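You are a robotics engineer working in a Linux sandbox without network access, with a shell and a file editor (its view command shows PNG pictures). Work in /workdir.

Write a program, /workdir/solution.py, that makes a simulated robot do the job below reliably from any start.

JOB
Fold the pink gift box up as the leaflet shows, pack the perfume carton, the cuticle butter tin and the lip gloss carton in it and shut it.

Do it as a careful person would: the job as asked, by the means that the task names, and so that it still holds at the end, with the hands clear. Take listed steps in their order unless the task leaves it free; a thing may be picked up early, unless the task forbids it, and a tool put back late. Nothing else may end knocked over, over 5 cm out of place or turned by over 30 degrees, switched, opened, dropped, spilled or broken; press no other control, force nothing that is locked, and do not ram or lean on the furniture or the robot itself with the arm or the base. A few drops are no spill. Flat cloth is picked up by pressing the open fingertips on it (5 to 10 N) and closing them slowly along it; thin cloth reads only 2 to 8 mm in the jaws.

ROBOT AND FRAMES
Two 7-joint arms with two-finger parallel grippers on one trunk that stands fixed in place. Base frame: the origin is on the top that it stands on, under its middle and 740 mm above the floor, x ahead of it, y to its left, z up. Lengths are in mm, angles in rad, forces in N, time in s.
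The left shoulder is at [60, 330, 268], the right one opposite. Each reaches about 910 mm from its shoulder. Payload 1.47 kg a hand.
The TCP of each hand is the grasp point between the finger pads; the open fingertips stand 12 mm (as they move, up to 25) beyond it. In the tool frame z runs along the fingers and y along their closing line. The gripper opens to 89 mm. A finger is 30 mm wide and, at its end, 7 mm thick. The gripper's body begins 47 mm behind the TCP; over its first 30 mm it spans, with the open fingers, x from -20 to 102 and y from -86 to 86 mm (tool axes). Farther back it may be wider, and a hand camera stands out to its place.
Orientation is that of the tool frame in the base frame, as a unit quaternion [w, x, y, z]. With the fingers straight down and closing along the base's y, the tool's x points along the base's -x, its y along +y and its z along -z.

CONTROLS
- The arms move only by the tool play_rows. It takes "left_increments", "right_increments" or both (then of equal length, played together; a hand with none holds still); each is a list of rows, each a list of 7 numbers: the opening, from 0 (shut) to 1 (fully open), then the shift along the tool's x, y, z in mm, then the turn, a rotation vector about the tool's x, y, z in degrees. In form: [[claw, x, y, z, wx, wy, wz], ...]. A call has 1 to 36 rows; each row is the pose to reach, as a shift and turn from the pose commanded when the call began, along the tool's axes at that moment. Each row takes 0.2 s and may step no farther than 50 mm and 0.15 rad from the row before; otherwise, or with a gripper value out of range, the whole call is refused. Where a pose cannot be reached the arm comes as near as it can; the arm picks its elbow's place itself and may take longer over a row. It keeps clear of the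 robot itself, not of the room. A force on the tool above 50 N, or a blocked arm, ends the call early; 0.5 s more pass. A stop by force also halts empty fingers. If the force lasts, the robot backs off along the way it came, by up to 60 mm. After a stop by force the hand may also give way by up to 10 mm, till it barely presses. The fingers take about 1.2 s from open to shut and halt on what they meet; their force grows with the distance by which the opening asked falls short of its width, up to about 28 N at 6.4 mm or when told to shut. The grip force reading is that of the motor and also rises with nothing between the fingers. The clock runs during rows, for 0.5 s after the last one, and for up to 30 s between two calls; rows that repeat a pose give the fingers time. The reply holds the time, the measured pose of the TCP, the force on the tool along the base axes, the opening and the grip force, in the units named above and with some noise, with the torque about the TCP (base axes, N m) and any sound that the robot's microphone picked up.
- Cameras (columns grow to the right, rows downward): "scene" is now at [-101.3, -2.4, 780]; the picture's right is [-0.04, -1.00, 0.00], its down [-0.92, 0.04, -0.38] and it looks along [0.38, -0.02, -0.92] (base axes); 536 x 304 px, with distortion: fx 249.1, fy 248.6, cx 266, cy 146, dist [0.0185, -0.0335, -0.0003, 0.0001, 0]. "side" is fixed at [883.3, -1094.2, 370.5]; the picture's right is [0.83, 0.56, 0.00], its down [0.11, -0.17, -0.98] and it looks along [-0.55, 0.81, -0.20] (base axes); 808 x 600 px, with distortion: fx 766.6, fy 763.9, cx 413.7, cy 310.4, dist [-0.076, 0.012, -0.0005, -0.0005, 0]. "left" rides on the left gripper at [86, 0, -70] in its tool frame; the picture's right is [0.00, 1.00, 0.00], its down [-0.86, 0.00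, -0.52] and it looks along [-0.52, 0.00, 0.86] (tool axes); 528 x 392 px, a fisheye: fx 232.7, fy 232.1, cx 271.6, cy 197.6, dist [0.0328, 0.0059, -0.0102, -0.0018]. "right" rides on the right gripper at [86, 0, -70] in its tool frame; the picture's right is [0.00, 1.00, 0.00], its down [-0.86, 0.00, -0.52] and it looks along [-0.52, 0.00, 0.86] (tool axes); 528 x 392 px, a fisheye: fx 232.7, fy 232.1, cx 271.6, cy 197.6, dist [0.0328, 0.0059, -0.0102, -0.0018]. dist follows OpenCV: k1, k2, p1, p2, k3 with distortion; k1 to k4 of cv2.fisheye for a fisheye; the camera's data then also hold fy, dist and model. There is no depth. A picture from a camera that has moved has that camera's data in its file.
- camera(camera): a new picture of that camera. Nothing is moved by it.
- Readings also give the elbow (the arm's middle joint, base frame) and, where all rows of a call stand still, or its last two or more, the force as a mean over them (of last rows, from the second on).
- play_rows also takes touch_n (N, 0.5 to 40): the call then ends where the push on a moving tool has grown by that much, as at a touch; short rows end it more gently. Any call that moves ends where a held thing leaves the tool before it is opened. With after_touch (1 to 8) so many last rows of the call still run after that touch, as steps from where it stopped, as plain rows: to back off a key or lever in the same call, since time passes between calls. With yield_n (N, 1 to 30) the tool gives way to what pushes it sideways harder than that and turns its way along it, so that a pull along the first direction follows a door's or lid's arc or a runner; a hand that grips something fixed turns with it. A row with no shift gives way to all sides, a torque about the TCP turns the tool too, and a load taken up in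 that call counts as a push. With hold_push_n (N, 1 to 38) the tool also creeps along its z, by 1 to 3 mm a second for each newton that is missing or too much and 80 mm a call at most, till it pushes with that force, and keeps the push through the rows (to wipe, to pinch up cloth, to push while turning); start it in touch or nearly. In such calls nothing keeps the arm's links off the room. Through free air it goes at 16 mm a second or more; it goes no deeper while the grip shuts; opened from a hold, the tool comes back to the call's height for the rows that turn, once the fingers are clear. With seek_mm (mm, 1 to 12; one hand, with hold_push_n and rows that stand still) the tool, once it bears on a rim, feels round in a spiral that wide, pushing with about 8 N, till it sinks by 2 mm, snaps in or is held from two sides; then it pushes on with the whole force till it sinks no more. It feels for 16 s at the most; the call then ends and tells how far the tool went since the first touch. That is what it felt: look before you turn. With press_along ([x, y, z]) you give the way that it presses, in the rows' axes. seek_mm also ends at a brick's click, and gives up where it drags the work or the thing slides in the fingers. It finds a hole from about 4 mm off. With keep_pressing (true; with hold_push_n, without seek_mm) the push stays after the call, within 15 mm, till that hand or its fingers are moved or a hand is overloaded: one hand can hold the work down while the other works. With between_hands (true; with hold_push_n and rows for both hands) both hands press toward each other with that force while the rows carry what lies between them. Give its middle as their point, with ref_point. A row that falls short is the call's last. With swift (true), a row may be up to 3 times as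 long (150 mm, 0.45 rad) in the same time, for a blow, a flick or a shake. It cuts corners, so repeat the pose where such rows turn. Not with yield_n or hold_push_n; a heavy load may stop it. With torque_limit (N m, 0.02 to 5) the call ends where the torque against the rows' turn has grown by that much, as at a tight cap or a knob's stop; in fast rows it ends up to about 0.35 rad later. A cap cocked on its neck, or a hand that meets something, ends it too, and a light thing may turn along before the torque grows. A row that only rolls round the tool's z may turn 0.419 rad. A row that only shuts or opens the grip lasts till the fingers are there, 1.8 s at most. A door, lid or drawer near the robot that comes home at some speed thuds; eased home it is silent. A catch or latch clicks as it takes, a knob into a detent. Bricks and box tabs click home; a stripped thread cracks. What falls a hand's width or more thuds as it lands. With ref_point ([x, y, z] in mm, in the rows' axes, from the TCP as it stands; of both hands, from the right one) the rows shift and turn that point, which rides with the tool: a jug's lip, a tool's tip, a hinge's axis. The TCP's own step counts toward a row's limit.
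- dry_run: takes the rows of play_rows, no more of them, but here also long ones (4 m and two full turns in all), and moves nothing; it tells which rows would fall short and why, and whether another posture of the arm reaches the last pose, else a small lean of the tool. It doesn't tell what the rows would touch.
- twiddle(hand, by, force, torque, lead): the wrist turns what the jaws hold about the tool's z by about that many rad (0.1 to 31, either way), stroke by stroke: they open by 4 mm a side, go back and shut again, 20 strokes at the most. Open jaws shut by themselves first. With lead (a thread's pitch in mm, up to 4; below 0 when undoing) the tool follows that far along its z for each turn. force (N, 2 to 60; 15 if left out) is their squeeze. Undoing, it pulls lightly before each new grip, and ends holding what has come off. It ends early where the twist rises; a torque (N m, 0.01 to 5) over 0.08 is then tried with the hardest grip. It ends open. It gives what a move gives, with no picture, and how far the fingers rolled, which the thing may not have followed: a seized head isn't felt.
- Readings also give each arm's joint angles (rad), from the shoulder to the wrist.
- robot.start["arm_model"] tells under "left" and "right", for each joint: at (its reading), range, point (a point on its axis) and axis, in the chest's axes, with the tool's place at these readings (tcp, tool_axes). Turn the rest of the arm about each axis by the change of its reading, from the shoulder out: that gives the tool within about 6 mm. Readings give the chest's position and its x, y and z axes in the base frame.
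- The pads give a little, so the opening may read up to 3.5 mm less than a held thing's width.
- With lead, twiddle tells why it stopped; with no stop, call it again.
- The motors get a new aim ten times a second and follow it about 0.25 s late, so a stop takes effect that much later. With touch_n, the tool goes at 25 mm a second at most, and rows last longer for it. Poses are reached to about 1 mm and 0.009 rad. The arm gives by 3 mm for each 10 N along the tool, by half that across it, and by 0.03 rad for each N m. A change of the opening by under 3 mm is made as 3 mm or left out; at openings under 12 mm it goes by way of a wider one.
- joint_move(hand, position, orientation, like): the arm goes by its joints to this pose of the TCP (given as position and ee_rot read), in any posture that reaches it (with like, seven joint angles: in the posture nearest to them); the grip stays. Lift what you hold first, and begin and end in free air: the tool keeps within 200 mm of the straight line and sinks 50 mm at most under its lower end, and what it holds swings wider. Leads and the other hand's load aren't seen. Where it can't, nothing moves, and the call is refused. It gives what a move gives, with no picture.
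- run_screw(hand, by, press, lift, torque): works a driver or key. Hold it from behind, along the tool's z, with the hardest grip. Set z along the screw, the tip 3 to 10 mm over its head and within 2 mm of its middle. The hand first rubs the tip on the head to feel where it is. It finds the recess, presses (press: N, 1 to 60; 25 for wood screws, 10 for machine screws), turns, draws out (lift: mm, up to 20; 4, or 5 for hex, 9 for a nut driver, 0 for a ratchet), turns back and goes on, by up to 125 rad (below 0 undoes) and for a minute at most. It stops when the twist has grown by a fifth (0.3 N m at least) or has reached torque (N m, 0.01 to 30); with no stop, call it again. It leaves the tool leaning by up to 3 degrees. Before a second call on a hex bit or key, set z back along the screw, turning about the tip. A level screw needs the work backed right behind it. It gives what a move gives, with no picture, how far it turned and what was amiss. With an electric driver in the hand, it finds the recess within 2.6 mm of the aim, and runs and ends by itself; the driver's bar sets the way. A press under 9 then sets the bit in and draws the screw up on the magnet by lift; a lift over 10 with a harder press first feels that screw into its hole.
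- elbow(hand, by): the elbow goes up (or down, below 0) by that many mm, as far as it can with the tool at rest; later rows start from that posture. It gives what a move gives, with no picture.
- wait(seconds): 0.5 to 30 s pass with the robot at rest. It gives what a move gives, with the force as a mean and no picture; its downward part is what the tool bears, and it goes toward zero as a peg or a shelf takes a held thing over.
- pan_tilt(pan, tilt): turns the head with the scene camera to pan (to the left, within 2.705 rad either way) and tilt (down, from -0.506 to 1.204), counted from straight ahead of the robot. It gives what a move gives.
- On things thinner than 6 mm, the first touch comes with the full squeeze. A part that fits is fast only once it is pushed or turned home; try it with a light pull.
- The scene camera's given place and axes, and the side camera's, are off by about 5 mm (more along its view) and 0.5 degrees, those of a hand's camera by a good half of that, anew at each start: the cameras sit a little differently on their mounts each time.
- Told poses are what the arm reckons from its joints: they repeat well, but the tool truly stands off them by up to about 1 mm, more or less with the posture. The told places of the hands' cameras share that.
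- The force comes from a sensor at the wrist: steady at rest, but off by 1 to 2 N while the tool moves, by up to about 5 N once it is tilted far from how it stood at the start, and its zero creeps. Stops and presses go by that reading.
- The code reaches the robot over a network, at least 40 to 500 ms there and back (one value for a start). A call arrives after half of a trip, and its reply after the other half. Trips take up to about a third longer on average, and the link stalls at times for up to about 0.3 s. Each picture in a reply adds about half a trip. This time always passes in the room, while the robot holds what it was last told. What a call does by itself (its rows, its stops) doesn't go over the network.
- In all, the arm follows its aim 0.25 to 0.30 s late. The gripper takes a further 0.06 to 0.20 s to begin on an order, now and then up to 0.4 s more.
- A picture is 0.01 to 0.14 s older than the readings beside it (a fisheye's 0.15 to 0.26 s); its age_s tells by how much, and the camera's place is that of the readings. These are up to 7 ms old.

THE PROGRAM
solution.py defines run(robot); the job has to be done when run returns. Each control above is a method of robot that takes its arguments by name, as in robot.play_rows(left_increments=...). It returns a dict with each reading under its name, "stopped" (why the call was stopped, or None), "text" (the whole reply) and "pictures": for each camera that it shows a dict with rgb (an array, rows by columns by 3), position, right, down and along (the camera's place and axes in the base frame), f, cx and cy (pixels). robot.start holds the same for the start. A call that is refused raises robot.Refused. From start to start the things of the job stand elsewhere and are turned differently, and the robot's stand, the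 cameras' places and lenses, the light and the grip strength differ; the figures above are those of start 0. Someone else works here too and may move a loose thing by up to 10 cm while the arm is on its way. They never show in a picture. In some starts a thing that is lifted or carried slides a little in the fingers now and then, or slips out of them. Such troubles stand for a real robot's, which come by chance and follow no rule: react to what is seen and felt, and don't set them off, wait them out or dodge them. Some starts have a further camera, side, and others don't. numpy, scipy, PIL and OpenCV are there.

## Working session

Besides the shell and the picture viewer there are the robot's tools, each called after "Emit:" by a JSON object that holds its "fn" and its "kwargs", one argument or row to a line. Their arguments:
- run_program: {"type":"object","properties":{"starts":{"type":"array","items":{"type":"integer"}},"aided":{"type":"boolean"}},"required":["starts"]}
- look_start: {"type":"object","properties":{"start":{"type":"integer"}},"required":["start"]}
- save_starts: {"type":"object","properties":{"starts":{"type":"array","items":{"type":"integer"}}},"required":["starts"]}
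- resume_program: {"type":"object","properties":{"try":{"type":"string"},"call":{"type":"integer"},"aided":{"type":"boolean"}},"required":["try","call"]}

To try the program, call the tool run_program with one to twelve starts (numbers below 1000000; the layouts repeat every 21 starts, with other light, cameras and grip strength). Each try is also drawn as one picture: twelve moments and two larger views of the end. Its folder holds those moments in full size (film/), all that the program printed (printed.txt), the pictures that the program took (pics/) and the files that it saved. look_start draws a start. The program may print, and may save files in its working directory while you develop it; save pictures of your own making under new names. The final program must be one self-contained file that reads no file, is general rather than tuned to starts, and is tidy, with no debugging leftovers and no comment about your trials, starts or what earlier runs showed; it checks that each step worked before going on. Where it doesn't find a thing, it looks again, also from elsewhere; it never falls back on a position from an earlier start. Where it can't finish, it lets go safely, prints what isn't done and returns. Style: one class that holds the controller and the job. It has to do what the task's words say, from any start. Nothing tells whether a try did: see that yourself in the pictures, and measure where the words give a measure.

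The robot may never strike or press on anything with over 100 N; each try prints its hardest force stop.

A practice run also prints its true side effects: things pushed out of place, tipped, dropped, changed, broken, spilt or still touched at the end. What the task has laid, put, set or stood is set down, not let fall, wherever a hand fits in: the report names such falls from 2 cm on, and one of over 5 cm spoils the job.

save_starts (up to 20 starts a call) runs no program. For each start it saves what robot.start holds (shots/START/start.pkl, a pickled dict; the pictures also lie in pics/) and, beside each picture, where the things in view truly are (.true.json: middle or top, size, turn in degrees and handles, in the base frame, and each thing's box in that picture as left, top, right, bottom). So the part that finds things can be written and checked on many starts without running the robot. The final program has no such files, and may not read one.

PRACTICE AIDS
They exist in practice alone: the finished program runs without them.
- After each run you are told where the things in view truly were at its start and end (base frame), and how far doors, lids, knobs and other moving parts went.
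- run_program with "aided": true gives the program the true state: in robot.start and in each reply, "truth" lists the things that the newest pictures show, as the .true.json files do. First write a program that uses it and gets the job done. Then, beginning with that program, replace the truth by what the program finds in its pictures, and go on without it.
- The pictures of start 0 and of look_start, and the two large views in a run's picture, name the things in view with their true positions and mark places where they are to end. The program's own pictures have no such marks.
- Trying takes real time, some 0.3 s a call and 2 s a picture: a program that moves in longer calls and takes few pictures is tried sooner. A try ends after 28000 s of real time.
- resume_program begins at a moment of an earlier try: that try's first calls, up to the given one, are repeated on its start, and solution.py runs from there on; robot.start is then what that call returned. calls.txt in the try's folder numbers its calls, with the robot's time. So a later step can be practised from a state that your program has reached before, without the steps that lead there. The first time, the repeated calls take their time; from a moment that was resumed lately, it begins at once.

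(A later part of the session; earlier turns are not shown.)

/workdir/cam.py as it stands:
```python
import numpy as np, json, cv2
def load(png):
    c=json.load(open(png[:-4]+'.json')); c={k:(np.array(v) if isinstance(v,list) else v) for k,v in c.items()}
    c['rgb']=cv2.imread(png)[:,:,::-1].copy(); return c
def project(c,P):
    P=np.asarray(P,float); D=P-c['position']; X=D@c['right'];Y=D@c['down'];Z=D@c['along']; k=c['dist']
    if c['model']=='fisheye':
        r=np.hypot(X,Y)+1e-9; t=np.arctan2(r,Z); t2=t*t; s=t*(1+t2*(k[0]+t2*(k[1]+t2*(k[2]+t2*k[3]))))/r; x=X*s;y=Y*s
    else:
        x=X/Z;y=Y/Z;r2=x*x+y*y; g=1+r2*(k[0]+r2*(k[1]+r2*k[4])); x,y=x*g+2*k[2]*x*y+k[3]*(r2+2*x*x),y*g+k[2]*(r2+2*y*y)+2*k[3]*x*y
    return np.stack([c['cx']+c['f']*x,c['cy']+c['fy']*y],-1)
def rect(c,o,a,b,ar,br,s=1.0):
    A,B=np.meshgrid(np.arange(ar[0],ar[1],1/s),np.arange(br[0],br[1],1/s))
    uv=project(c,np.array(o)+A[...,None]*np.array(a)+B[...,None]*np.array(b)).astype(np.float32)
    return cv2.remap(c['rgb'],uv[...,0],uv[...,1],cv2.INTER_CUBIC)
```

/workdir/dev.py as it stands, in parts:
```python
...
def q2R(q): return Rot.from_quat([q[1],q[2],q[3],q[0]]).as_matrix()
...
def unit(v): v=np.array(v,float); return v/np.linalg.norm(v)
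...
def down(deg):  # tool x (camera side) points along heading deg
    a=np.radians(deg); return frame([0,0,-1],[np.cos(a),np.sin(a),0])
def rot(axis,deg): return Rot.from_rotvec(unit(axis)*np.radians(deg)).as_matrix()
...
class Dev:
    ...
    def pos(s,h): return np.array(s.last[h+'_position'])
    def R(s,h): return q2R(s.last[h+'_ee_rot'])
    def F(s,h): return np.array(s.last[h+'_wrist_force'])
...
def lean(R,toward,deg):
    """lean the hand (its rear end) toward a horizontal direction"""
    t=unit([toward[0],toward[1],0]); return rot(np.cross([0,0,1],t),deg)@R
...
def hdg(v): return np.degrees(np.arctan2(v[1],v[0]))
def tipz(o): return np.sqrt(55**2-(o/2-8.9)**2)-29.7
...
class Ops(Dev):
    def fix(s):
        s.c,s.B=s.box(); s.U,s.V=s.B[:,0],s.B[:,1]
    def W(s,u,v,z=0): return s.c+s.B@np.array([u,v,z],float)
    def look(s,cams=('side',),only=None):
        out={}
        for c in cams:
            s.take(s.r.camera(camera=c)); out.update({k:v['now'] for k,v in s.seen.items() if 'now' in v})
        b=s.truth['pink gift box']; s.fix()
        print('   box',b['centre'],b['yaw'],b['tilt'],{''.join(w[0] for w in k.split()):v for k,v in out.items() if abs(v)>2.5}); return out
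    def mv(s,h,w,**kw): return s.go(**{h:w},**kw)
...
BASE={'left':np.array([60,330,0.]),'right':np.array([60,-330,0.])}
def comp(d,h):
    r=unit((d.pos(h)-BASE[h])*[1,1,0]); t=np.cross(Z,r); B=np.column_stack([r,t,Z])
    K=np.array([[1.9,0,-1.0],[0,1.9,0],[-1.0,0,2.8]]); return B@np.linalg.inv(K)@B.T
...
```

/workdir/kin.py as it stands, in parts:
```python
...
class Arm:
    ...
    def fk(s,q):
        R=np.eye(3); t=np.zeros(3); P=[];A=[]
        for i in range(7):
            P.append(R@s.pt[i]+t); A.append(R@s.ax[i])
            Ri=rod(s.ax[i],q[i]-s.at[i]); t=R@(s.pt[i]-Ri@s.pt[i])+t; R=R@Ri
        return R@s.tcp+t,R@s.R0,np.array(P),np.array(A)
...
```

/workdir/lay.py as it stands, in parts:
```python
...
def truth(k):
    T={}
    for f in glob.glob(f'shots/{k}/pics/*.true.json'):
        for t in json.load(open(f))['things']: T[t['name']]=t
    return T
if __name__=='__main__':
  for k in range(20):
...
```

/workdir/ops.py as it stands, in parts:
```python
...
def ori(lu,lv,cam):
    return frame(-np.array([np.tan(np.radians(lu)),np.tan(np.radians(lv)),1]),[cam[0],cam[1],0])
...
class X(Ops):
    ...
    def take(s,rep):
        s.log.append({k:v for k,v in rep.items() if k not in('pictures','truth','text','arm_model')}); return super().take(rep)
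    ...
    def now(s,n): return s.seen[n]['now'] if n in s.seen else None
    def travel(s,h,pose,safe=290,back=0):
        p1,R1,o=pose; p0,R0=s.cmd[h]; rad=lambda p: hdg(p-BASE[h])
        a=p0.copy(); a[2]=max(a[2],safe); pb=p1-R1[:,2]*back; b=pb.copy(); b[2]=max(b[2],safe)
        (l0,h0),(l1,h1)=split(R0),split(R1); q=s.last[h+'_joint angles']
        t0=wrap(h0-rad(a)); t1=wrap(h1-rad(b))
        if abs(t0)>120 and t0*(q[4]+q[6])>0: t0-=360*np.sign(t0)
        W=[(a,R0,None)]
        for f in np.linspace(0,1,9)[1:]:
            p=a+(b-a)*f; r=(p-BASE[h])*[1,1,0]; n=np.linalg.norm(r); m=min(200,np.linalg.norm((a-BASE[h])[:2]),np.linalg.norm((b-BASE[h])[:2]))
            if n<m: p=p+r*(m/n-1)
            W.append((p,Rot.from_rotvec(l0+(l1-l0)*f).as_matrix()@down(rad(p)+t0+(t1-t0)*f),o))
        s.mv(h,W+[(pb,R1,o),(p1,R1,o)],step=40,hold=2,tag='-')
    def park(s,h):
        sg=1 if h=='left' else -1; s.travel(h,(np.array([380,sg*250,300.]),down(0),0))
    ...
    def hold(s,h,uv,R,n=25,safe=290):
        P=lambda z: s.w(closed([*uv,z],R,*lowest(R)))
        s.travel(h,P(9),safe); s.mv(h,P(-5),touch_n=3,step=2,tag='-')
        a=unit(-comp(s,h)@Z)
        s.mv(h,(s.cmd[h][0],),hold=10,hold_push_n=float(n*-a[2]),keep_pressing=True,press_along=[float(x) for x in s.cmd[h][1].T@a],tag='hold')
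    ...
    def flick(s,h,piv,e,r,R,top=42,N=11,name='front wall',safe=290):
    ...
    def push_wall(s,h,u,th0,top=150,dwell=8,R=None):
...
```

```bash
cd /workdir; ls shots/2/pics; python - <<'E'
import pickle,numpy as np
from kin import *
from dev import q2R,hdg,BASE
L=pickle.load(open('runs/026_start9/log.pkl','rb'))
for r in L:
    if 'left_position' in r:
        for h in ('left','right'):
            p=np.array(r[h+'_position']);R=q2R(r[h+'_ee_rot'])
            print(h,p,round(hdg(R[:,0])),round(hdg(p-BASE[h])),np.round(r[h+'_joint angles'],2).tolist(),r[h+'_elbow'])
E
python kin.py | head -50
```

```text
000_left.json
000_left.png
000_left.true.json
000_right.json
000_right.png
000_right.true.json
000_scene.json
000_scene.png
000_scene.true.json
000_side.json
000_side.png
000_side.true.json
left [506.6 222.6 325.8] -180 -14 [0.03, -0.07, 0.2, 1.84, 0.01, 1.37, -2.92] [91.1, 319.0, 563.9]
right [ 442.9 -135.5  279.2] 180 27 [1.14, -0.2, -0.61, 2.07, -0.12, 1.24, -2.57] [80.1, -358.0, 563.9]
left [506.6 222.6 325.8] -180 -14 [0.03, -0.07, 0.2, 1.84, 0.01, 1.37, -2.92] [91.1, 319.0, 563.9]
right [ 380.1 -249.8  299.8] 0 14 [0.5, -0.53, -0.2, 2.31, -0.1, 1.34, 0.34] [-25.1, -387.9, 546.8]
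left [506.6 222.6 325.8] -180 -14 [0.03, -0.07, 0.2, 1.84, 0.01, 1.37, -2.92] [91.1, 319.0, 563.9]
right [ 380.1 -249.8  299.8] 0 14 [0.5, -0.53, -0.2, 2.31, -0.1, 1.34, 0.34] [-25.1, -387.9, 546.8]
left [454.1 233.7 314.8] 105 -14 [2.71, -1.8, -0.46, 1.88, -1.45, 2.69, -3.06] [339.1, 432.0, 248.1]
right [ 380.2 -249.8  299.8] 0 14 [0.5, -0.52, -0.2, 2.31, -0.1, 1.34, 0.34] [-25.1, -387.9, 546.8]
[ -40.87  330.28 1150.35]
[[-1. -0. -0.]
 [ 0. -1.  0.]
 [-0.  0.  1.]]
[[  59.97  330.09  268.1 ]
 [  59.97  330.09  268.1 ]
 [  60.02  330.09  561.14]
 [ 112.5   330.1   561.14]
 [  35.04  330.11  903.64]
 [  35.04  330.11  903.64]
 [ -40.91  330.18 1000.55]]
[[ 0.  0. -1.]
 [ 0.  1.  0.]
 [-0. -0. -1.]
 [ 0.  1. -0.]
 [ 0. -0. -1.]
 [ 0.  1. -0.]
 [ 0. -0. -1.]]
[ -41.   -329.74 1150.44]
[[-1. -0.  0.]
 [ 0. -1.  0.]
 [ 0.  0.  1.]]
[[  59.83 -329.91  268.1 ]
 [  59.83 -329.91  268.1 ]
 [  59.91 -329.93  561.13]
 [ 112.36 -329.97  561.1 ]
 [  34.85 -329.89  903.61]
 [  34.85 -329.89  903.61]
 [ -41.11 -329.81 1000.64]]
[[ 0.  0.  1.]
 [ 0.  1.  0.]
 [ 0.  0.  1.]
 [ 0.  1. -0.]
 [ 0.  0.  1.]
 [ 0.  1. -0.]
 [ 0.  0.  1.]]
0 [413.6, 207.6, 310.2] [0.442, -0.358, -0.091, 2.161, -0.033, 1.337, -2.777] [379.2, -98.4, 302.1] [0.857, -0.293, -0.199, 2.122, -0.059, 1.307, -2.459] [-0.042, 1.18]
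1 [381.1, 262.6, 327.8] [0.264, -0.513, -0.044, 2.234, -0.021, 1.421, -2.913] [388.2, -52.3, 328.4] [0.621, -0.168, 0.073, 1.932, 0.012, 1.377, -2.45] [0.157, 1.196]
2 [462.4, -16.5, 280.3] [0.531, 0.185, 0.199, 1.667, -0.037, 1.293, -2.403] [65.9, -623.8, 288.6] [-1.51, -0.642, -0.031, 2.431, -0.019, 1.353, 1.611] [-0.716, 1.134]
3 [457.5, -70.9, 245.1] [0.599, 0.318, 0.227, 1.593, -0.075, 1.237, -2.302] [67.0, -623.3, 253.4] [-1.496, -0.639, -0.042, 2.529, -0.026, 1.25, 1.618] [-1.206, 1.1]
4 [385.8, -67.5, 335.1] [0.785, 0.124, 0.108, 1.587, -0.014, 1.433, -2.246] [66.7, -623.8, 245.0] [-1.499, -0.634, -0.042, 2.55, -0.028, 1.222, 1.616] [-1.061, 1.063]
5 [360.2, 154.3, 333.0] [0.463, -0.445, 0.052, 2.168, 0.023, 1.419, -2.634] [407.1, -219.1, 308.3] [1.367, -0.625, -0.799, 2.171, -0.436, 1.449, -2.416] [0.208, 1.204]
6 [454.8, 86.0, 245.9] [0.417, -0.028, 0.134, 2.019, 0.005, 1.152, -2.592] [411.5, -211.1, 297.1] [1.136, -0.483, -0.66, 2.194, -0.297, 1.351, -2.539] [-0.398, 1.196]
7 [388.1, -51.2, 336.6] [0.792, 0.084, 0.072, 1.63, -0.007, 1.426, -2.278] [68.4, -730.5, 342.7] [-1.501, -0.264, -0.042, 1.986, -0.01, 1.419, 1.602] [-1.374, 1.161]
8 [65.9, 623.6, 342.6] [-1.442, -0.63, -0.075, 2.267, -0.044, 1.503, 1.642] [389.8, 37.0, 295.2] [0.754, 0.049, 0.087, 1.791, -0.003, 1.302, -2.299] [0.794, 1.161]
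9 [506.6, 222.6, 325.8] [0.033, -0.07, 0.195, 1.838, 0.014, 1.372, -2.916] [442.9, -135.5, 279.2] [1.136, -0.202, -0.614, 2.068, -0.122, 1.241, -2.569] [0.105, 1.108]
10 [434.6, 159.9, 239.0] [0.817, -0.215, -0.365, 2.22, -0.084, 1.122, -2.644] [510.8, -298.4, 240.1] [1.82, -0.981, -1.272, 2.002, -0.92, 1.56, -2.374] [-0.421, 1.21]
11 [456.6, -75.5, 273.4] [0.672, 0.316, 0.152, 1.511, -0.047, 1.319, -2.314] [66.6, -623.3, 288.9] [-1.435, -0.642, -0.086, 2.428, -0.054, 1.358, 1.646] [-0.86, 1.141]
12 [458.4, -63.9, 258.3] [0.702, 0.291, 0.093, 1.585, -0.028, 1.267, -2.344] [66.5, -623.8, 266.5] [-1.541, -0.639, -0.005, 2.492, -0.003, 1.288, 1.593] [-0.803, 1.147]
13 [346.6, 406.2, 339.0] [-0.93, -0.714, 0.449, 2.26, 0.288, 1.545, 2.553] [462.2, 3.7, 311.8] [0.529, 0.154, 0.18, 1.616, -0.028, 1.377, -2.428] [-0.03, 1.115]
```

```bash
cd /workdir; python - <<'E'
import cv2
from cam import *
import glob
for f in sorted(glob.glob('shots/2/pics/*.png')): print(f,cv2.imread(f).shape)
im=cv2.imread('shots/2/pics/000_scene.png')
cv2.imwrite('v/a.png',cv2.resize(im,None,fx=2.2,fy=2.2,interpolation=cv2.INTER_CUBIC))
E
```

```text
shots/2/pics/000_left.png (392, 528, 3)
shots/2/pics/000_right.png (392, 528, 3)
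shots/2/pics/000_scene.png (304, 536, 3)
shots/2/pics/000_side.png (600, 808, 3)
```

View /workdir/v/a.png

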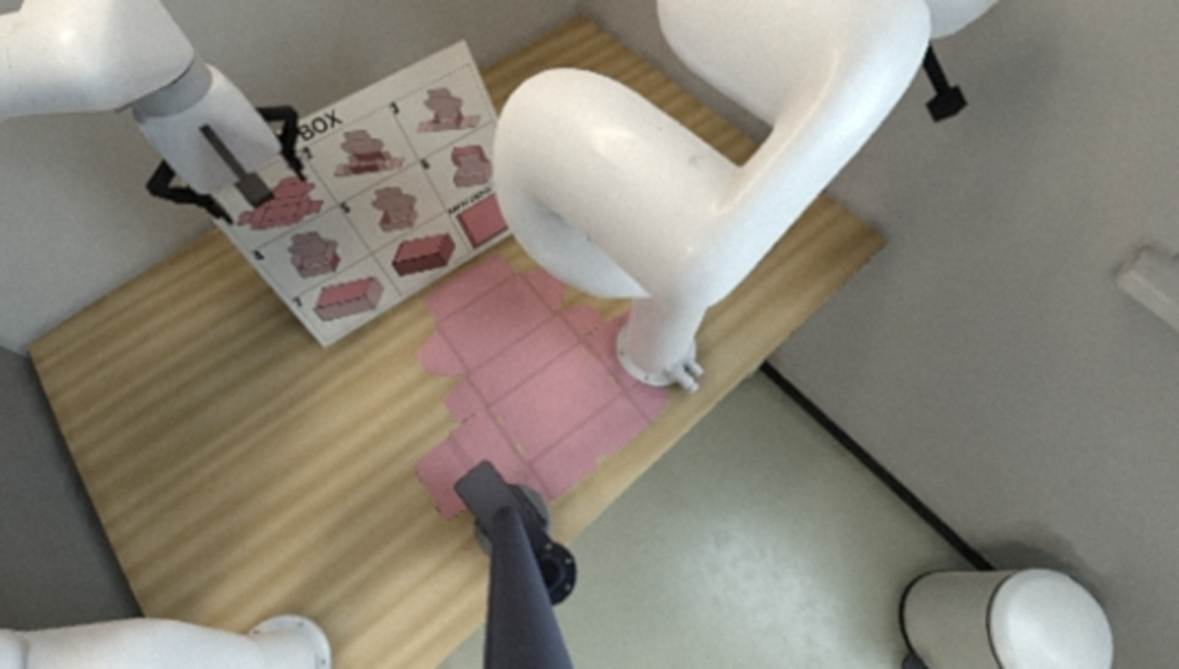

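```bash
cd /workdir; python - <<'E'
s=open('ops.py').read()
s=s.replace("        if abs(t0)>120 and t0*(q[4]+q[6])>0: t0-=360*np.sign(t0)\n","        t0+=360*round(((1 if h=='left' else -1)*np.degrees(q[6])-t0)/360)\n")
open('ops.py','w').write(s)
E
cat > solution.py <<'E'
import sys; sys.path.insert(0,'/workdir')
from ops import *
@main
def run(d):
    d.look(); d.park('right'); d.park('left')
    d.hold('left',(60,22),ori(22,8,(1,0)),safe=150); d.look()
    d.flick('right',(50,-54),(0,-1),63,ori(0,0,(0,-1)),safe=150); d.look()
    d.push_wall('right',-30,d.now('front wall')); d.look(); print(d.pos('left'),d.F('left'))
E
```

```text
(no output)
```

Emit:
{"fn": "run_program", "kwargs": {
  "starts": [9],
  "aided": true
}}

```text
start 9: the program ran to its end; ended at 57 s after 19 calls; force stops 0; side effects: gift is still touched; picture: runs/027_start9/film.png
truly, at the start (base frame, mm): pink gift box middle [184.0, -114.0, 2.0], turned 56.0 degrees; perfume carton middle [505.0, 158.0, 13.0], turned -65.0 degrees; pink gift box inside top [181.0, -111.0, 3.0], turned 56.0 degrees; cuticle butter tin middle [432.0, 125.0, 13.0], turned -65.0 degrees; lip gloss carton middle [569.0, 187.0, 13.0], turned -65.0 degrees; pink gift box right front ear middle [318.0, -66.0, 2.0], turned to -0.0 degrees (shut 90.0, open 0.0); present tray middle [496.0, 154.0, 5.0], turned -65.0 degrees; pink gift box front wall middle [255.0, -161.0, 2.0], turned to 0.0 degrees (shut 90.0, open 0.0); pink gift box right outer wall middle [254.0, -10.0, 2.0], turned to -0.0 degrees (shut 90.0, open 0.0); pink gift box right wall top middle [273.0, 19.0, 2.0], turned to 0.0 degrees (shut 90.0, open 0.0); pink gift box right inner wall middle [292.0, 48.0, 2.0],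 turned to 0.0 degrees (shut 90.0, open 0.0); pink gift box left front ear middle [191.0, -255.0, 2.0], turned to -0.0 degrees (shut 90.0, open 0.0); pink gift box right back ear middle [178.0, 28.0, 2.0], turned to 0.0 degrees (shut 90.0, open 0.0); pink gift box back wall middle [113.0, -66.0, 2.0], turned to -0.0 degrees (shut 90.0, open 0.0); pink gift box left outer wall middle [115.0, -218.0, 2.0], turned to -0.0 degrees (shut 90.0, open 0.0)
truly, at the end (base frame, mm): pink gift box middle [183.0, -112.0, 2.0], turned 56.0 degrees; perfume carton middle [505.0, 158.0, 13.0], turned -65.0 degrees; pink gift box inside top [180.0, -110.0, 3.0], turned 56.0 degrees; cuticle butter tin middle [432.0, 125.0, 13.0], turned -65.0 degrees; lip gloss carton middle [569.0, 187.0, 13.0], turned -65.0 degrees; pink gift box right outer wall middle [254.0, -9.0, 2.0], turned to 0.0 degrees (shut 90.0, open 0.0); pink gift box back wall middle [113.0, -64.0, 2.0], turned to 0.0 degrees (shut 90.0, open 0.0); pink gift box right back ear middle [178.0, 29.0, 2.0], turned to 0.0 degrees (shut 90.0, open 0.0); pink gift box front wall middle [230.0, -144.0, 33.0], turned to 86.0 degrees (shut 90.0, open 0.0); pink gift box right front ear middle [297.0, -53.0, 31.0], turned to -11.0 degrees (shut 90.0, open 0.0); pink gift box right wall top middle [273.0, 20.0, 2.0], turned to -0.0 degrees (shut 90.0, open 0.0); pink gift box left front ear middle [170.0, -240.0, 31.0], turned to -11.0 degrees (shut 90.0, open 0.0); pink gift box right inner wall middle [293.0, 48.0, 2.0], turned to -0.0 degrees (shut 90.0, open 0.0); pink gift box right lid wing middle [102.0, 70.0, 2.0], turned to 0.0 degrees (shut 90.0, open 0.0); pink gift box lid middle [43.0, -17.0, 2.0], turned to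 -0.0 degrees (shut 90.0, open 0.0); pink gift box left outer wall middle [113.0, -216.0, 2.0], turned to 0.1 degrees (shut 90.0, open 0.0)
truly, parts that move: pink gift box right front ear turns from 90 (shut) to 0 (open) degrees: -0 at the start, -24.7 to -0 on the way, -11 at the end; pink gift box front wall turns from 90 (shut) to 0 (open) degrees: 0 at the start, 0 to 145.4 on the way, 86 at the end; pink gift box right outer wall turns from 90 (shut) to 0 (open) degrees: -0 at the start, -0 to -0 on the way, 0 at the end; pink gift box right wall top turns from 90 (shut) to 0 (open) degrees: 0 at the start, 0 to 0 on the way, -0 at the end; pink gift box right inner wall turns from 90 (shut) to 0 (open) degrees: 0 at the start, 0 to 0 on the way, -0 at the end; pink gift box left front ear turns from 90 (shut) to 0 (open) degrees: -0 at the start, -24.7 to -0 on the way, -11 at the end; pink gift box right back ear turns from 90 (shut) to 0 (open) degrees: 0 at the start, 0 to 0 on the way, 0 at the end; pink gift box back wall turns from 90 (shut) to 0 (open) degrees: -0 at the start, -0 to -0 on the way, 0 at the end
   box [184.0, -114.0, 2.0] 56.0 0 {}
[hold] t=27.8 l [199.2 -57.1  30.7] e[0. 0. 0.] F[-0.2 -3.4 22.9] o0.0 g21.6  
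   box [185.0, -114.0, 2.0] 56.0 0 {}
[arc] t=38.8 r [ 309.  -136.7   65.2] e[ 4.5 -0.3  2.2] F[ 8.2 -5.9  3.6] o0.0 g22.4  
  flick 39.8 -> 16.1
   box [183.0, -113.0, 2.0] 56.0 0 {'fw': 16.1}
[push] t=45.7 r [ 195.  -155.6   52.9] e[ 2.5 -0.   3.6] F[ 4.  -6.3 11.5] o0.0 g21.7  
  push 143.8 -> 86.0
   box [183.0, -112.0, 2.0] 56.0 0 {'fw': 86.0, 'rfe': -11.0, 'lfe': -11.0}
[198.4 -55.8  30.8] [-3.4  0.7 26.3]
```

```bash
cd /workdir
cat > topv.py <<'E'
import sys,cv2,numpy as np
from cam import *
def top(c,s=0.4,X=(-500,800),Y=(-850,850)):
    A,B=np.meshgrid(np.arange(Y[1],Y[0],-1/s),np.arange(X[1],X[0],-1/s))
    P=np.stack([B,A,0*A],-1); uv=project(c,P).astype(np.float32)
    D=P-c['position']; bad=(D@c['along'])/np.linalg.norm(D,axis=-1)<0.55
    im=cv2.remap(c['rgb'],uv[...,0],uv[...,1],cv2.INTER_LINEAR); im[bad]=0
    im=im[:,:,::-1].copy()
    for x in range(-400,801,200):
        for y in range(-800,801,200): cv2.circle(im,(int((Y[1]-y)*s),int((X[1]-x)*s)),2 if x or y else 4,(0,255,255),-1)
    return im
if __name__=='__main__':
    ims=[]
    for k in sys.argv[1:]:
        im=top(load(f'shots/{k}/pics/000_scene.png'),0.3); cv2.putText(im,k,(5,20),0,.7,(255,255,255),2); ims.append(im)
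    while len(ims)%3: ims.append(ims[0]*0)
    cv2.imwrite('v/a.png',np.vstack([np.hstack(ims[i:i+3]) for i in range(0,len(ims),3)]))
E
python topv.py 9 6 10 0 5 8 2 7 12
```

```text
(no output)
```

View /workdir/v/a.png

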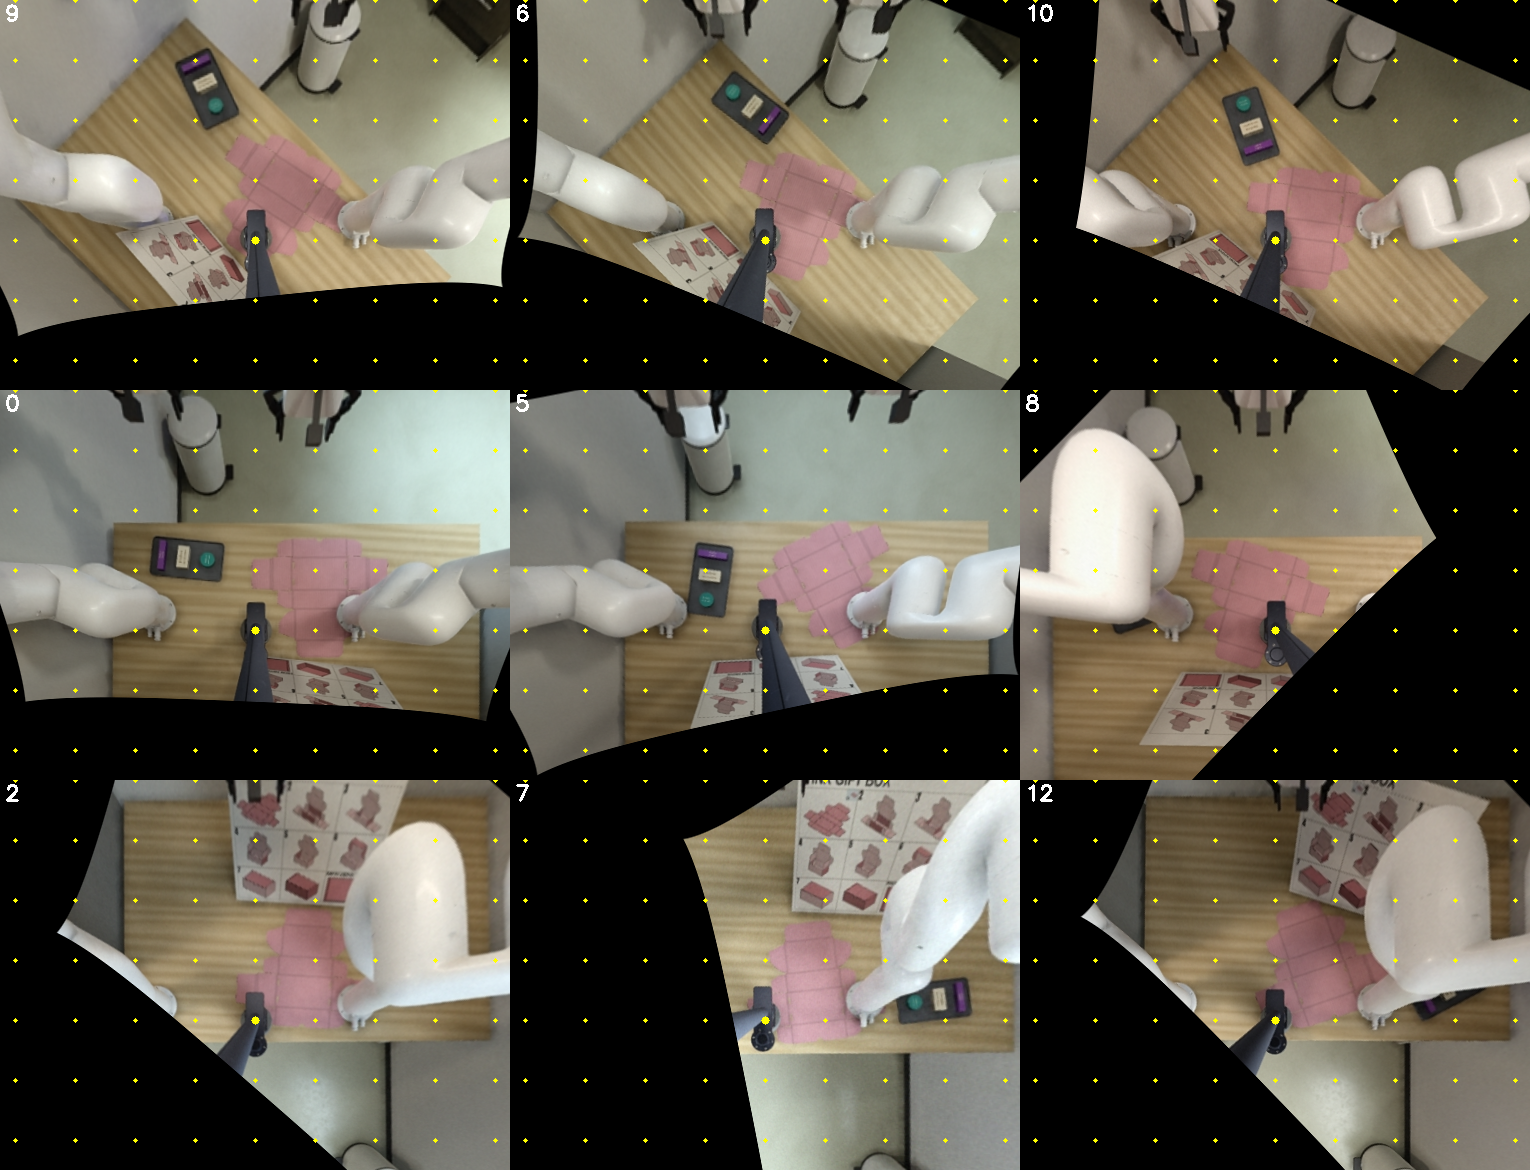

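```bash
cd /workdir; ls runs/027_start9/film runs/027_start9/pics | head -60; cat runs/027_start9/calls.txt | cut -c1-150; cat mont.py
```

```text
runs/027_start9/film:
00_0s.png
01_8s.png
02_8s.png
03_17s.png
04_23s.png
05_32s.png
06_32s.png
07_39s.png
08_46s.png
09_54s.png
10_54s.png
11_57s.png

runs/027_start9/pics:
000_left.json
000_left.png
000_right.json
000_right.png
000_scene.json
000_scene.png
000_side.json
000_side.png
001_side.json
001_side.png
012_side.json
012_side.png
020_side.json
020_side.png
026_side.json
026_side.png
1 0.1 s camera
2 8.1 s play_rows
3 9.0 s play_rows
4 16.9 s play_rows
5 17.8 s play_rows
6 23.1 s play_rows
7 24.8 s play_rows
8 27.8 s play_rows
9 27.9 s camera
10 32.0 s play_rows
11 34.0 s play_rows
12 35.7 s play_rows
13 38.8 s play_rows
14 40.3 s play_rows
15 40.5 s camera
16 45.7 s play_rows
17 54.4 s wait
18 56.9 s play_rows
19 57.0 s camera
import sys
from PIL import Image, ImageDraw
def mont(paths, out, cols=3, scale=1.0, crop=None, labels=None):
    ims=[]
    for i,p in enumerate(paths):
        im=Image.open(p).convert('RGB')
        if crop: im=im.crop(crop)
        if scale!=1: im=im.resize((int(im.width*scale),int(im.height*scale)),Image.LANCZOS)
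        ImageDraw.Draw(im).text((3,3),labels[i] if labels else '/'.join(p.split('/')[-3:]),fill=(255,255,0))
        ims.append(im)
    w=max(i.width for i in ims);h=max(i.height for i in ims)
    rows=(len(ims)+cols-1)//cols
    M=Image.new('RGB',(w*cols,h*rows))
    for k,im in enumerate(ims): M.paste(im,((k%cols)*w,(k//cols)*h))
    M.save(out)
if __name__=='__main__':
    mont(sys.argv[4:],sys.argv[1],int(sys.argv[2]),float(sys.argv[3]))
```

View /workdir/runs/027_start9/film.png

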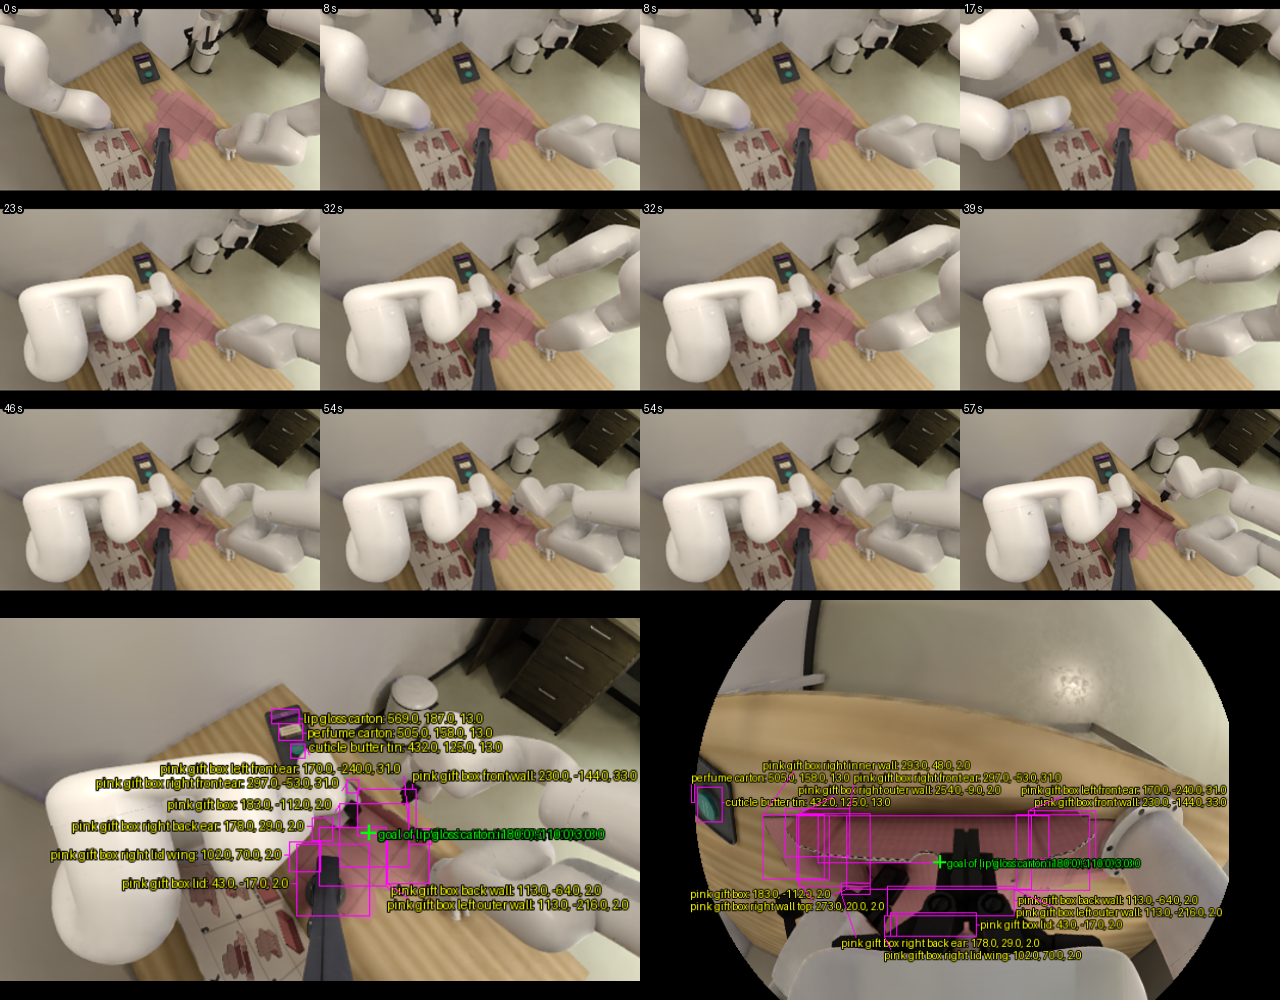

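```bash
cd /workdir
python - <<'E'
import cv2,numpy as np,pickle,os
from cam import *
from kin import *
ims=[]
for k in (0,2,9,8):
    f=f'shots/{k}/pics/000_side.png'
    if not os.path.exists(f): continue
    c=load(f); im=c['rgb'][:,:,::-1].copy(); st=pickle.load(open(f'shots/{k}/start.pkl','rb'))
    print(k,c['position'],st['pictures']['scene']['position'])
    def line(a,b,col): 
        p=project(c,np.array([a,b],float)).astype(int); cv2.line(im,tuple(p[0].tolist()),tuple(p[1].tolist()),col,1)
    line((0,0,0),(0,0,800),(0,255,0))
    for z in range(0,801,100): line((-100,0,z),(100,0,z),(0,255,255))
    for h in ('left','right'):
        a=Arm(st,h); p,R,P,A=a.fk(st[h+'_joint angles'])
        for i,j in ((0,3),(3,4),(4,6)): line(P[i],P[j],(0,0,255))
        line(P[6],p,(0,0,255))
        for i in (1,3,5): line(P[i]-A[i]*100,P[i],(255,0,0)); line(P[i]+A[i]*100,P[i],(255,0,255))
    u=project(c,np.array([100,0,300.])).astype(int)
    x0=np.clip(u[0]-330,0,808-660); ims.append(im[0:500,x0:x0+660])
cv2.imwrite('v/a.png',np.vstack([np.hstack(ims[:2]),np.hstack(ims[2:4])]))
E
```

```text
0 [  883.3 -1094.2   370.5] [-101.3   -2.4  780. ]
2 [178.   -3.7 993.1] [-113.   -40.9  782.8]
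9 [ 450.4 -203.4 1075.5] [-96.1   6.6 784.5]
8 [ 509.  -593.6  315.4] [-117.8   43.   781.1]
```

View /workdir/v/a.png

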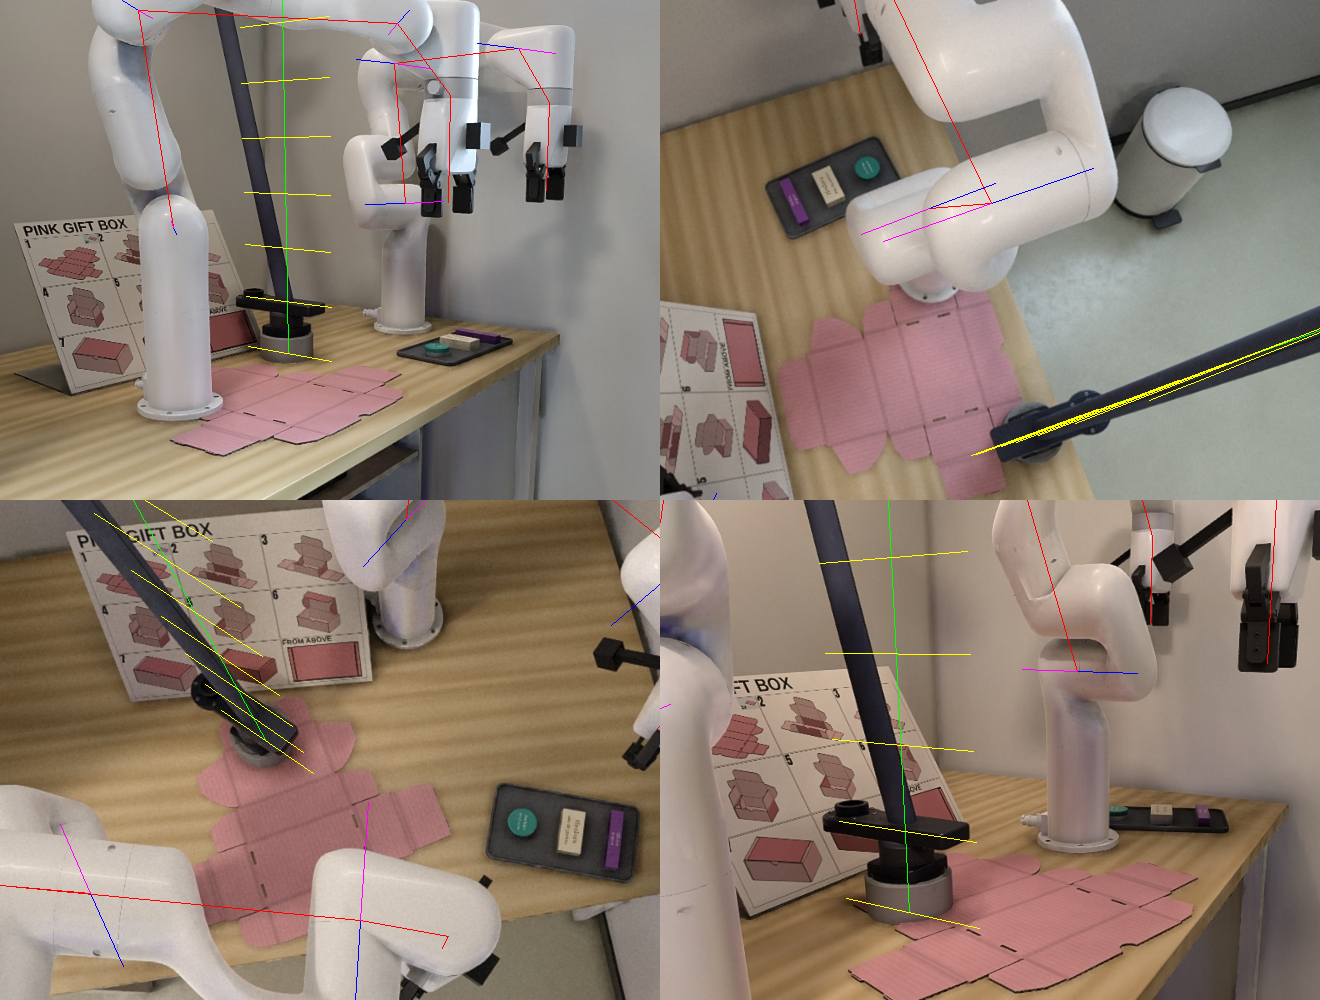

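```bash
cd /workdir
cat > solution.py <<'E'
import sys; sys.path.insert(0,'/workdir')
from ops import *
@main
def run(d):
    h='left'; d.look(('scene',))
    R=down(-90)
    d.travel(h,(np.array([230,-100,200.]),R,1),safe=330)
    def drag(dv,P,step,R=R,o=1,uv=(0,110),turn=0,kw=True):
        d.look(('side',)); c0=d.c.copy(); y0=d.truth['pink gift box']['yaw']
        p=d.W(*uv,3)+Z*tipz(o*88.7)
        d.mv(h,[(p+Z*30,R,o),(p+Z*8,R,o)],hold=1,tag='-'); d.mv(h,(p-Z*8,),touch_n=2,step=2,tag='-')
        a=unit(-comp(d,h)@Z); k=dict(hold_push_n=float(P*-a[2]),press_along=[float(x) for x in R.T@a])
        d.mv(h,(d.cmd[h][0],),hold=6,tag='-',**k); p0=d.pos(h)
        if not kw: d.cmd[h]=(d.cmd[h][0]-comp(d,h)@Z*P,d.cmd[h][1]); k={}
        d.mv(h,(d.cmd[h][0]+np.array([*dv,0]),rot(Z,turn)@R),step=step,astep=.05,tag='drag',**k); m=d.pos(h)-p0
        d.mv(h,(d.pos(h)+Z*30,),tag='-'); d.take(d.r.camera(camera='side')); d.fix()
        print('== P',P,'step',step,'hand',m,'box',d.c-c0,d.truth['pink gift box']['yaw']-y0)
    drag((0,60),10,3); drag((0,60),10,15); drag((0,60),22,15); drag((0,60),22,40); drag((0,60),4,10)
    drag((0,0),15,10,turn=25); drag((0,60),15,10,o=0); drag((50,0),15,10,R=lean(R,(0,1),0))
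E
```

```text
(no output)
```

Emit:
{"fn": "run_program", "kwargs": {
  "starts": [2],
  "aided": true
}}

```text
start 2: the program ran to its end; ended at 80 s after 54 calls; force stops 1, the hardest at 50 N; side effects: gift back is still touched; gift lid is still touched; picture: runs/028_start2/film.png
truly, at the start (base frame, mm): pink gift box middle [100.0, -158.0, 2.0], turned -94.0 degrees; perfume carton middle [186.0, -546.0, 13.0], turned -83.0 degrees; pink gift box inside top [104.0, -158.0, 3.0], turned -94.0 degrees; cuticle butter tin middle [107.0, -556.0, 13.0], turned -83.0 degrees; lip gloss carton middle [256.0, -538.0, 13.0], turned -83.0 degrees; gift box leaflet middle [492.0, -152.0, 133.0], turned -94.0 degrees; present tray middle [177.0, -548.0, 5.0], turned -83.0 degrees; pink gift box left lid wing middle [277.0, -65.0, 2.0], turned to 0.0 degrees (shut 90.0, open 0.0); pink gift box tuck flap middle [349.0, -175.0, 2.0], turned to -0.0 degrees (shut 90.0, open 0.0); pink gift box lid middle [269.0, -170.0, 2.0], turned to -0.0 degrees (shut 90.0, open 0.0); pink gift box left back ear middle [192.0, -50.0, 2.0], turned to 0.0 degrees (shut 90.0, open 0.0); pink gift box right inner wall middle [87.0, -352.0, 2.0], turned to 0.0 degrees (shut 90.0, open 0.0); pink gift box back wall middle [186.0, -164.0, 2.0], turned to -0.0 degrees (shut 90.0, open 0.0); pink gift box right wall top middle [89.0, -318.0, 2.0], turned to 0.0 degrees (shut 90.0, open 0.0); pink gift box right lid wing middle [262.0, -275.0, 2.0], turned to 0.0 degrees (shut 90.0, open 0.0); pink gift box right outer wall middle [92.0, -283.0, 2.0], turned to -0.0 degrees (shut 90.0, open 0.0)
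truly, at the end (base frame, mm): pink gift box middle [106.0, 23.0, 2.0], turned -85.0 degrees; perfume carton middle [186.0, -546.0, 13.0], turned -83.0 degrees; pink gift box inside top [110.0, 23.0, 3.0], turned -85.0 degrees; cuticle butter tin middle [107.0, -556.0, 13.0], turned -83.0 degrees; lip gloss carton middle [256.0, -538.0, 13.0], turned -83.0 degrees; pink gift box back wall middle [191.0, 30.0, 2.0], turned to -0.0 degrees (shut 90.0, open 0.0); pink gift box lid middle [274.0, 36.0, 2.0], turned to 0.0 degrees (shut 90.0, open 0.0); pink gift box left back ear middle [180.0, 143.0, 2.0], turned to 0.8 degrees (shut 90.0, open 0.0); pink gift box left lid wing middle [266.0, 141.0, 2.0], turned to 0.4 degrees (shut 90.0, open 0.0); pink gift box right back ear middle [199.0, -84.0, 2.0], turned to 0.7 degrees (shut 90.0, open 0.0); pink gift box right lid wing middle [283.0, -68.0, 2.0], turned to 0.5 degrees (shut 90.0, open 0.0); pink gift box tuck flap middle [354.0, 43.0, 2.0], turned to 0.2 degrees (shut 90.0, open 0.0); pink gift box left outer wall middle [95.0, 147.0, 2.0], turned to 0.0 degrees (shut 90.0, open 0.0); pink gift box right outer wall middle [116.0, -102.0, 2.0], turned to 0.0 degrees (shut 90.0, open 0.0); pink gift box left wall top middle [92.0, 182.0, 2.0], turned to -0.0 degrees (shut 90.0, open 0.0); pink gift box front wall middle [21.0, 16.0, 2.0], turned to 0.0 degrees (shut 90.0, open 0.0)
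truly, parts that move: pink gift box left lid wing turns from 90 (shut) to 0 (open) degrees: 0 at the start, 0 to 0.4 on the way, 0.4 at the end; pink gift box tuck flap turns from 90 (shut) to 0 (open) degrees: -0 at the start, -0 to 0.2 on the way, 0.2 at the end; pink gift box lid turns from 90 (shut) to 0 (open) degrees: -0 at the start, -0 to 0.1 on the way, 0 at the end; pink gift box left back ear turns from 90 (shut) to 0 (open) degrees: 0 at the start, 0 to 0.8 on the way, 0.8 at the end; pink gift box right inner wall turns from 90 (shut) to 0 (open) degrees: 0 at the start, 0 to 0 on the way, 0 at the end; pink gift box back wall turns from 90 (shut) to 0 (open) degrees: -0 at the start, -0 to -0 on the way, -0 at the end; pink gift box right wall top turns from 90 (shut) to 0 (open) degrees: 0 at the start, 0 to 0 on the way, -0 at the end; pink gift box right lid wing turns from 90 (shut) to 0 (open) degrees: 0 at the start, 0 to 0.5 on the way, 0.5 at the end
   box [100.0, -158.0, 2.0] -94.0 0 {}
   box [100.0, -158.0, 2.0] -94.0 0 {}
[drag] t=18.0 l [ 210.  -106.3   14.9] e[0. 0. 0.] F[-0.1 -3.1  6.3] o89.1 g0.6  
== P 10 step 3 hand [ 0.7 59.9 -0.1] box [ 2. 40.  0.] 2.0
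   box [102.0, -118.0, 2.0] -92.0 0 {}
[drag] t=27.2 l [210.5 -59.9  15.4] e[0. 0. 0.] F[ 0.4 -0.6  0.8] o88.9 g0.4  
== P 10 step 15 hand [ 0.1 60.3  0.4] box [ 0. 22.  0.] 1.0
   box [102.0, -96.0, 2.0] -91.0 0 {}
[drag] t=36.6 l [212.4 -39.   12.2] e[0. 0. 0.] F[ 0.4 -3.1  7.3] o91.3 g3.3  
== P 22 step 15 hand [-0.1 59.2 -2.4] box [ 1. 38.  0.] 2.0
   box [103.0, -58.0, 2.0] -89.0 0 {}
[drag] t=45.5 l [211.8   7.3  13.1] e[0. 0. 0.] F[-0.3 -3.1  7.4] o90.9 g3.1  
== P 22 step 40 hand [-0.1 58.6 -1.4] box [ 1. 42.  0.] 1.0
   box [104.0, -16.0, 2.0] -88.0 0 {}
[drag] t=55.3 l [212.6  52.4  15.3] e[0. 0. 0.] F[0.2 0.  1.9] o88.9 g0.1  
== P 4 step 10 hand [-0.2 60.   0.2] box [0. 3. 0.] 0.0
   box [104.0, -13.0, 2.0] -88.0 0 {}
[drag] t=65.8 l [214.1  -8.7  12.4] e[0. 0. 0.] F[ 2.4 -0.7 11.6] o91.3 g3.6  
== P 15 step 10 hand [ 0.4  0.1 -2.5] box [-1.  0.  0.] 1.0
   box [103.0, -13.0, 2.0] -87.0 0 {}
[drag] t=76.1 l [210.5  55.1  27.1] e[0. 0. 0.] F[ 0.4 -2.9  6.1] o0.0 g19.9  
== P 15 step 10 hand [ 0.1 58.4  0.4] box [ 2. 36.  0.] 2.0
   box [105.0, 23.0, 2.0] -85.0 0 {}
ABORT - [] stopped in row 3 (left hand): the force on the tool passed its limit at 50 N (the readings are from after the stop); the commanded pose is now the measured one [(array([214.8,  35.4,  28. ]), array([214.6,  32.6,  23.4]), [0.59, 0.0, 0.5, 2.74, -0.01, 0.4, -0.47])]
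```

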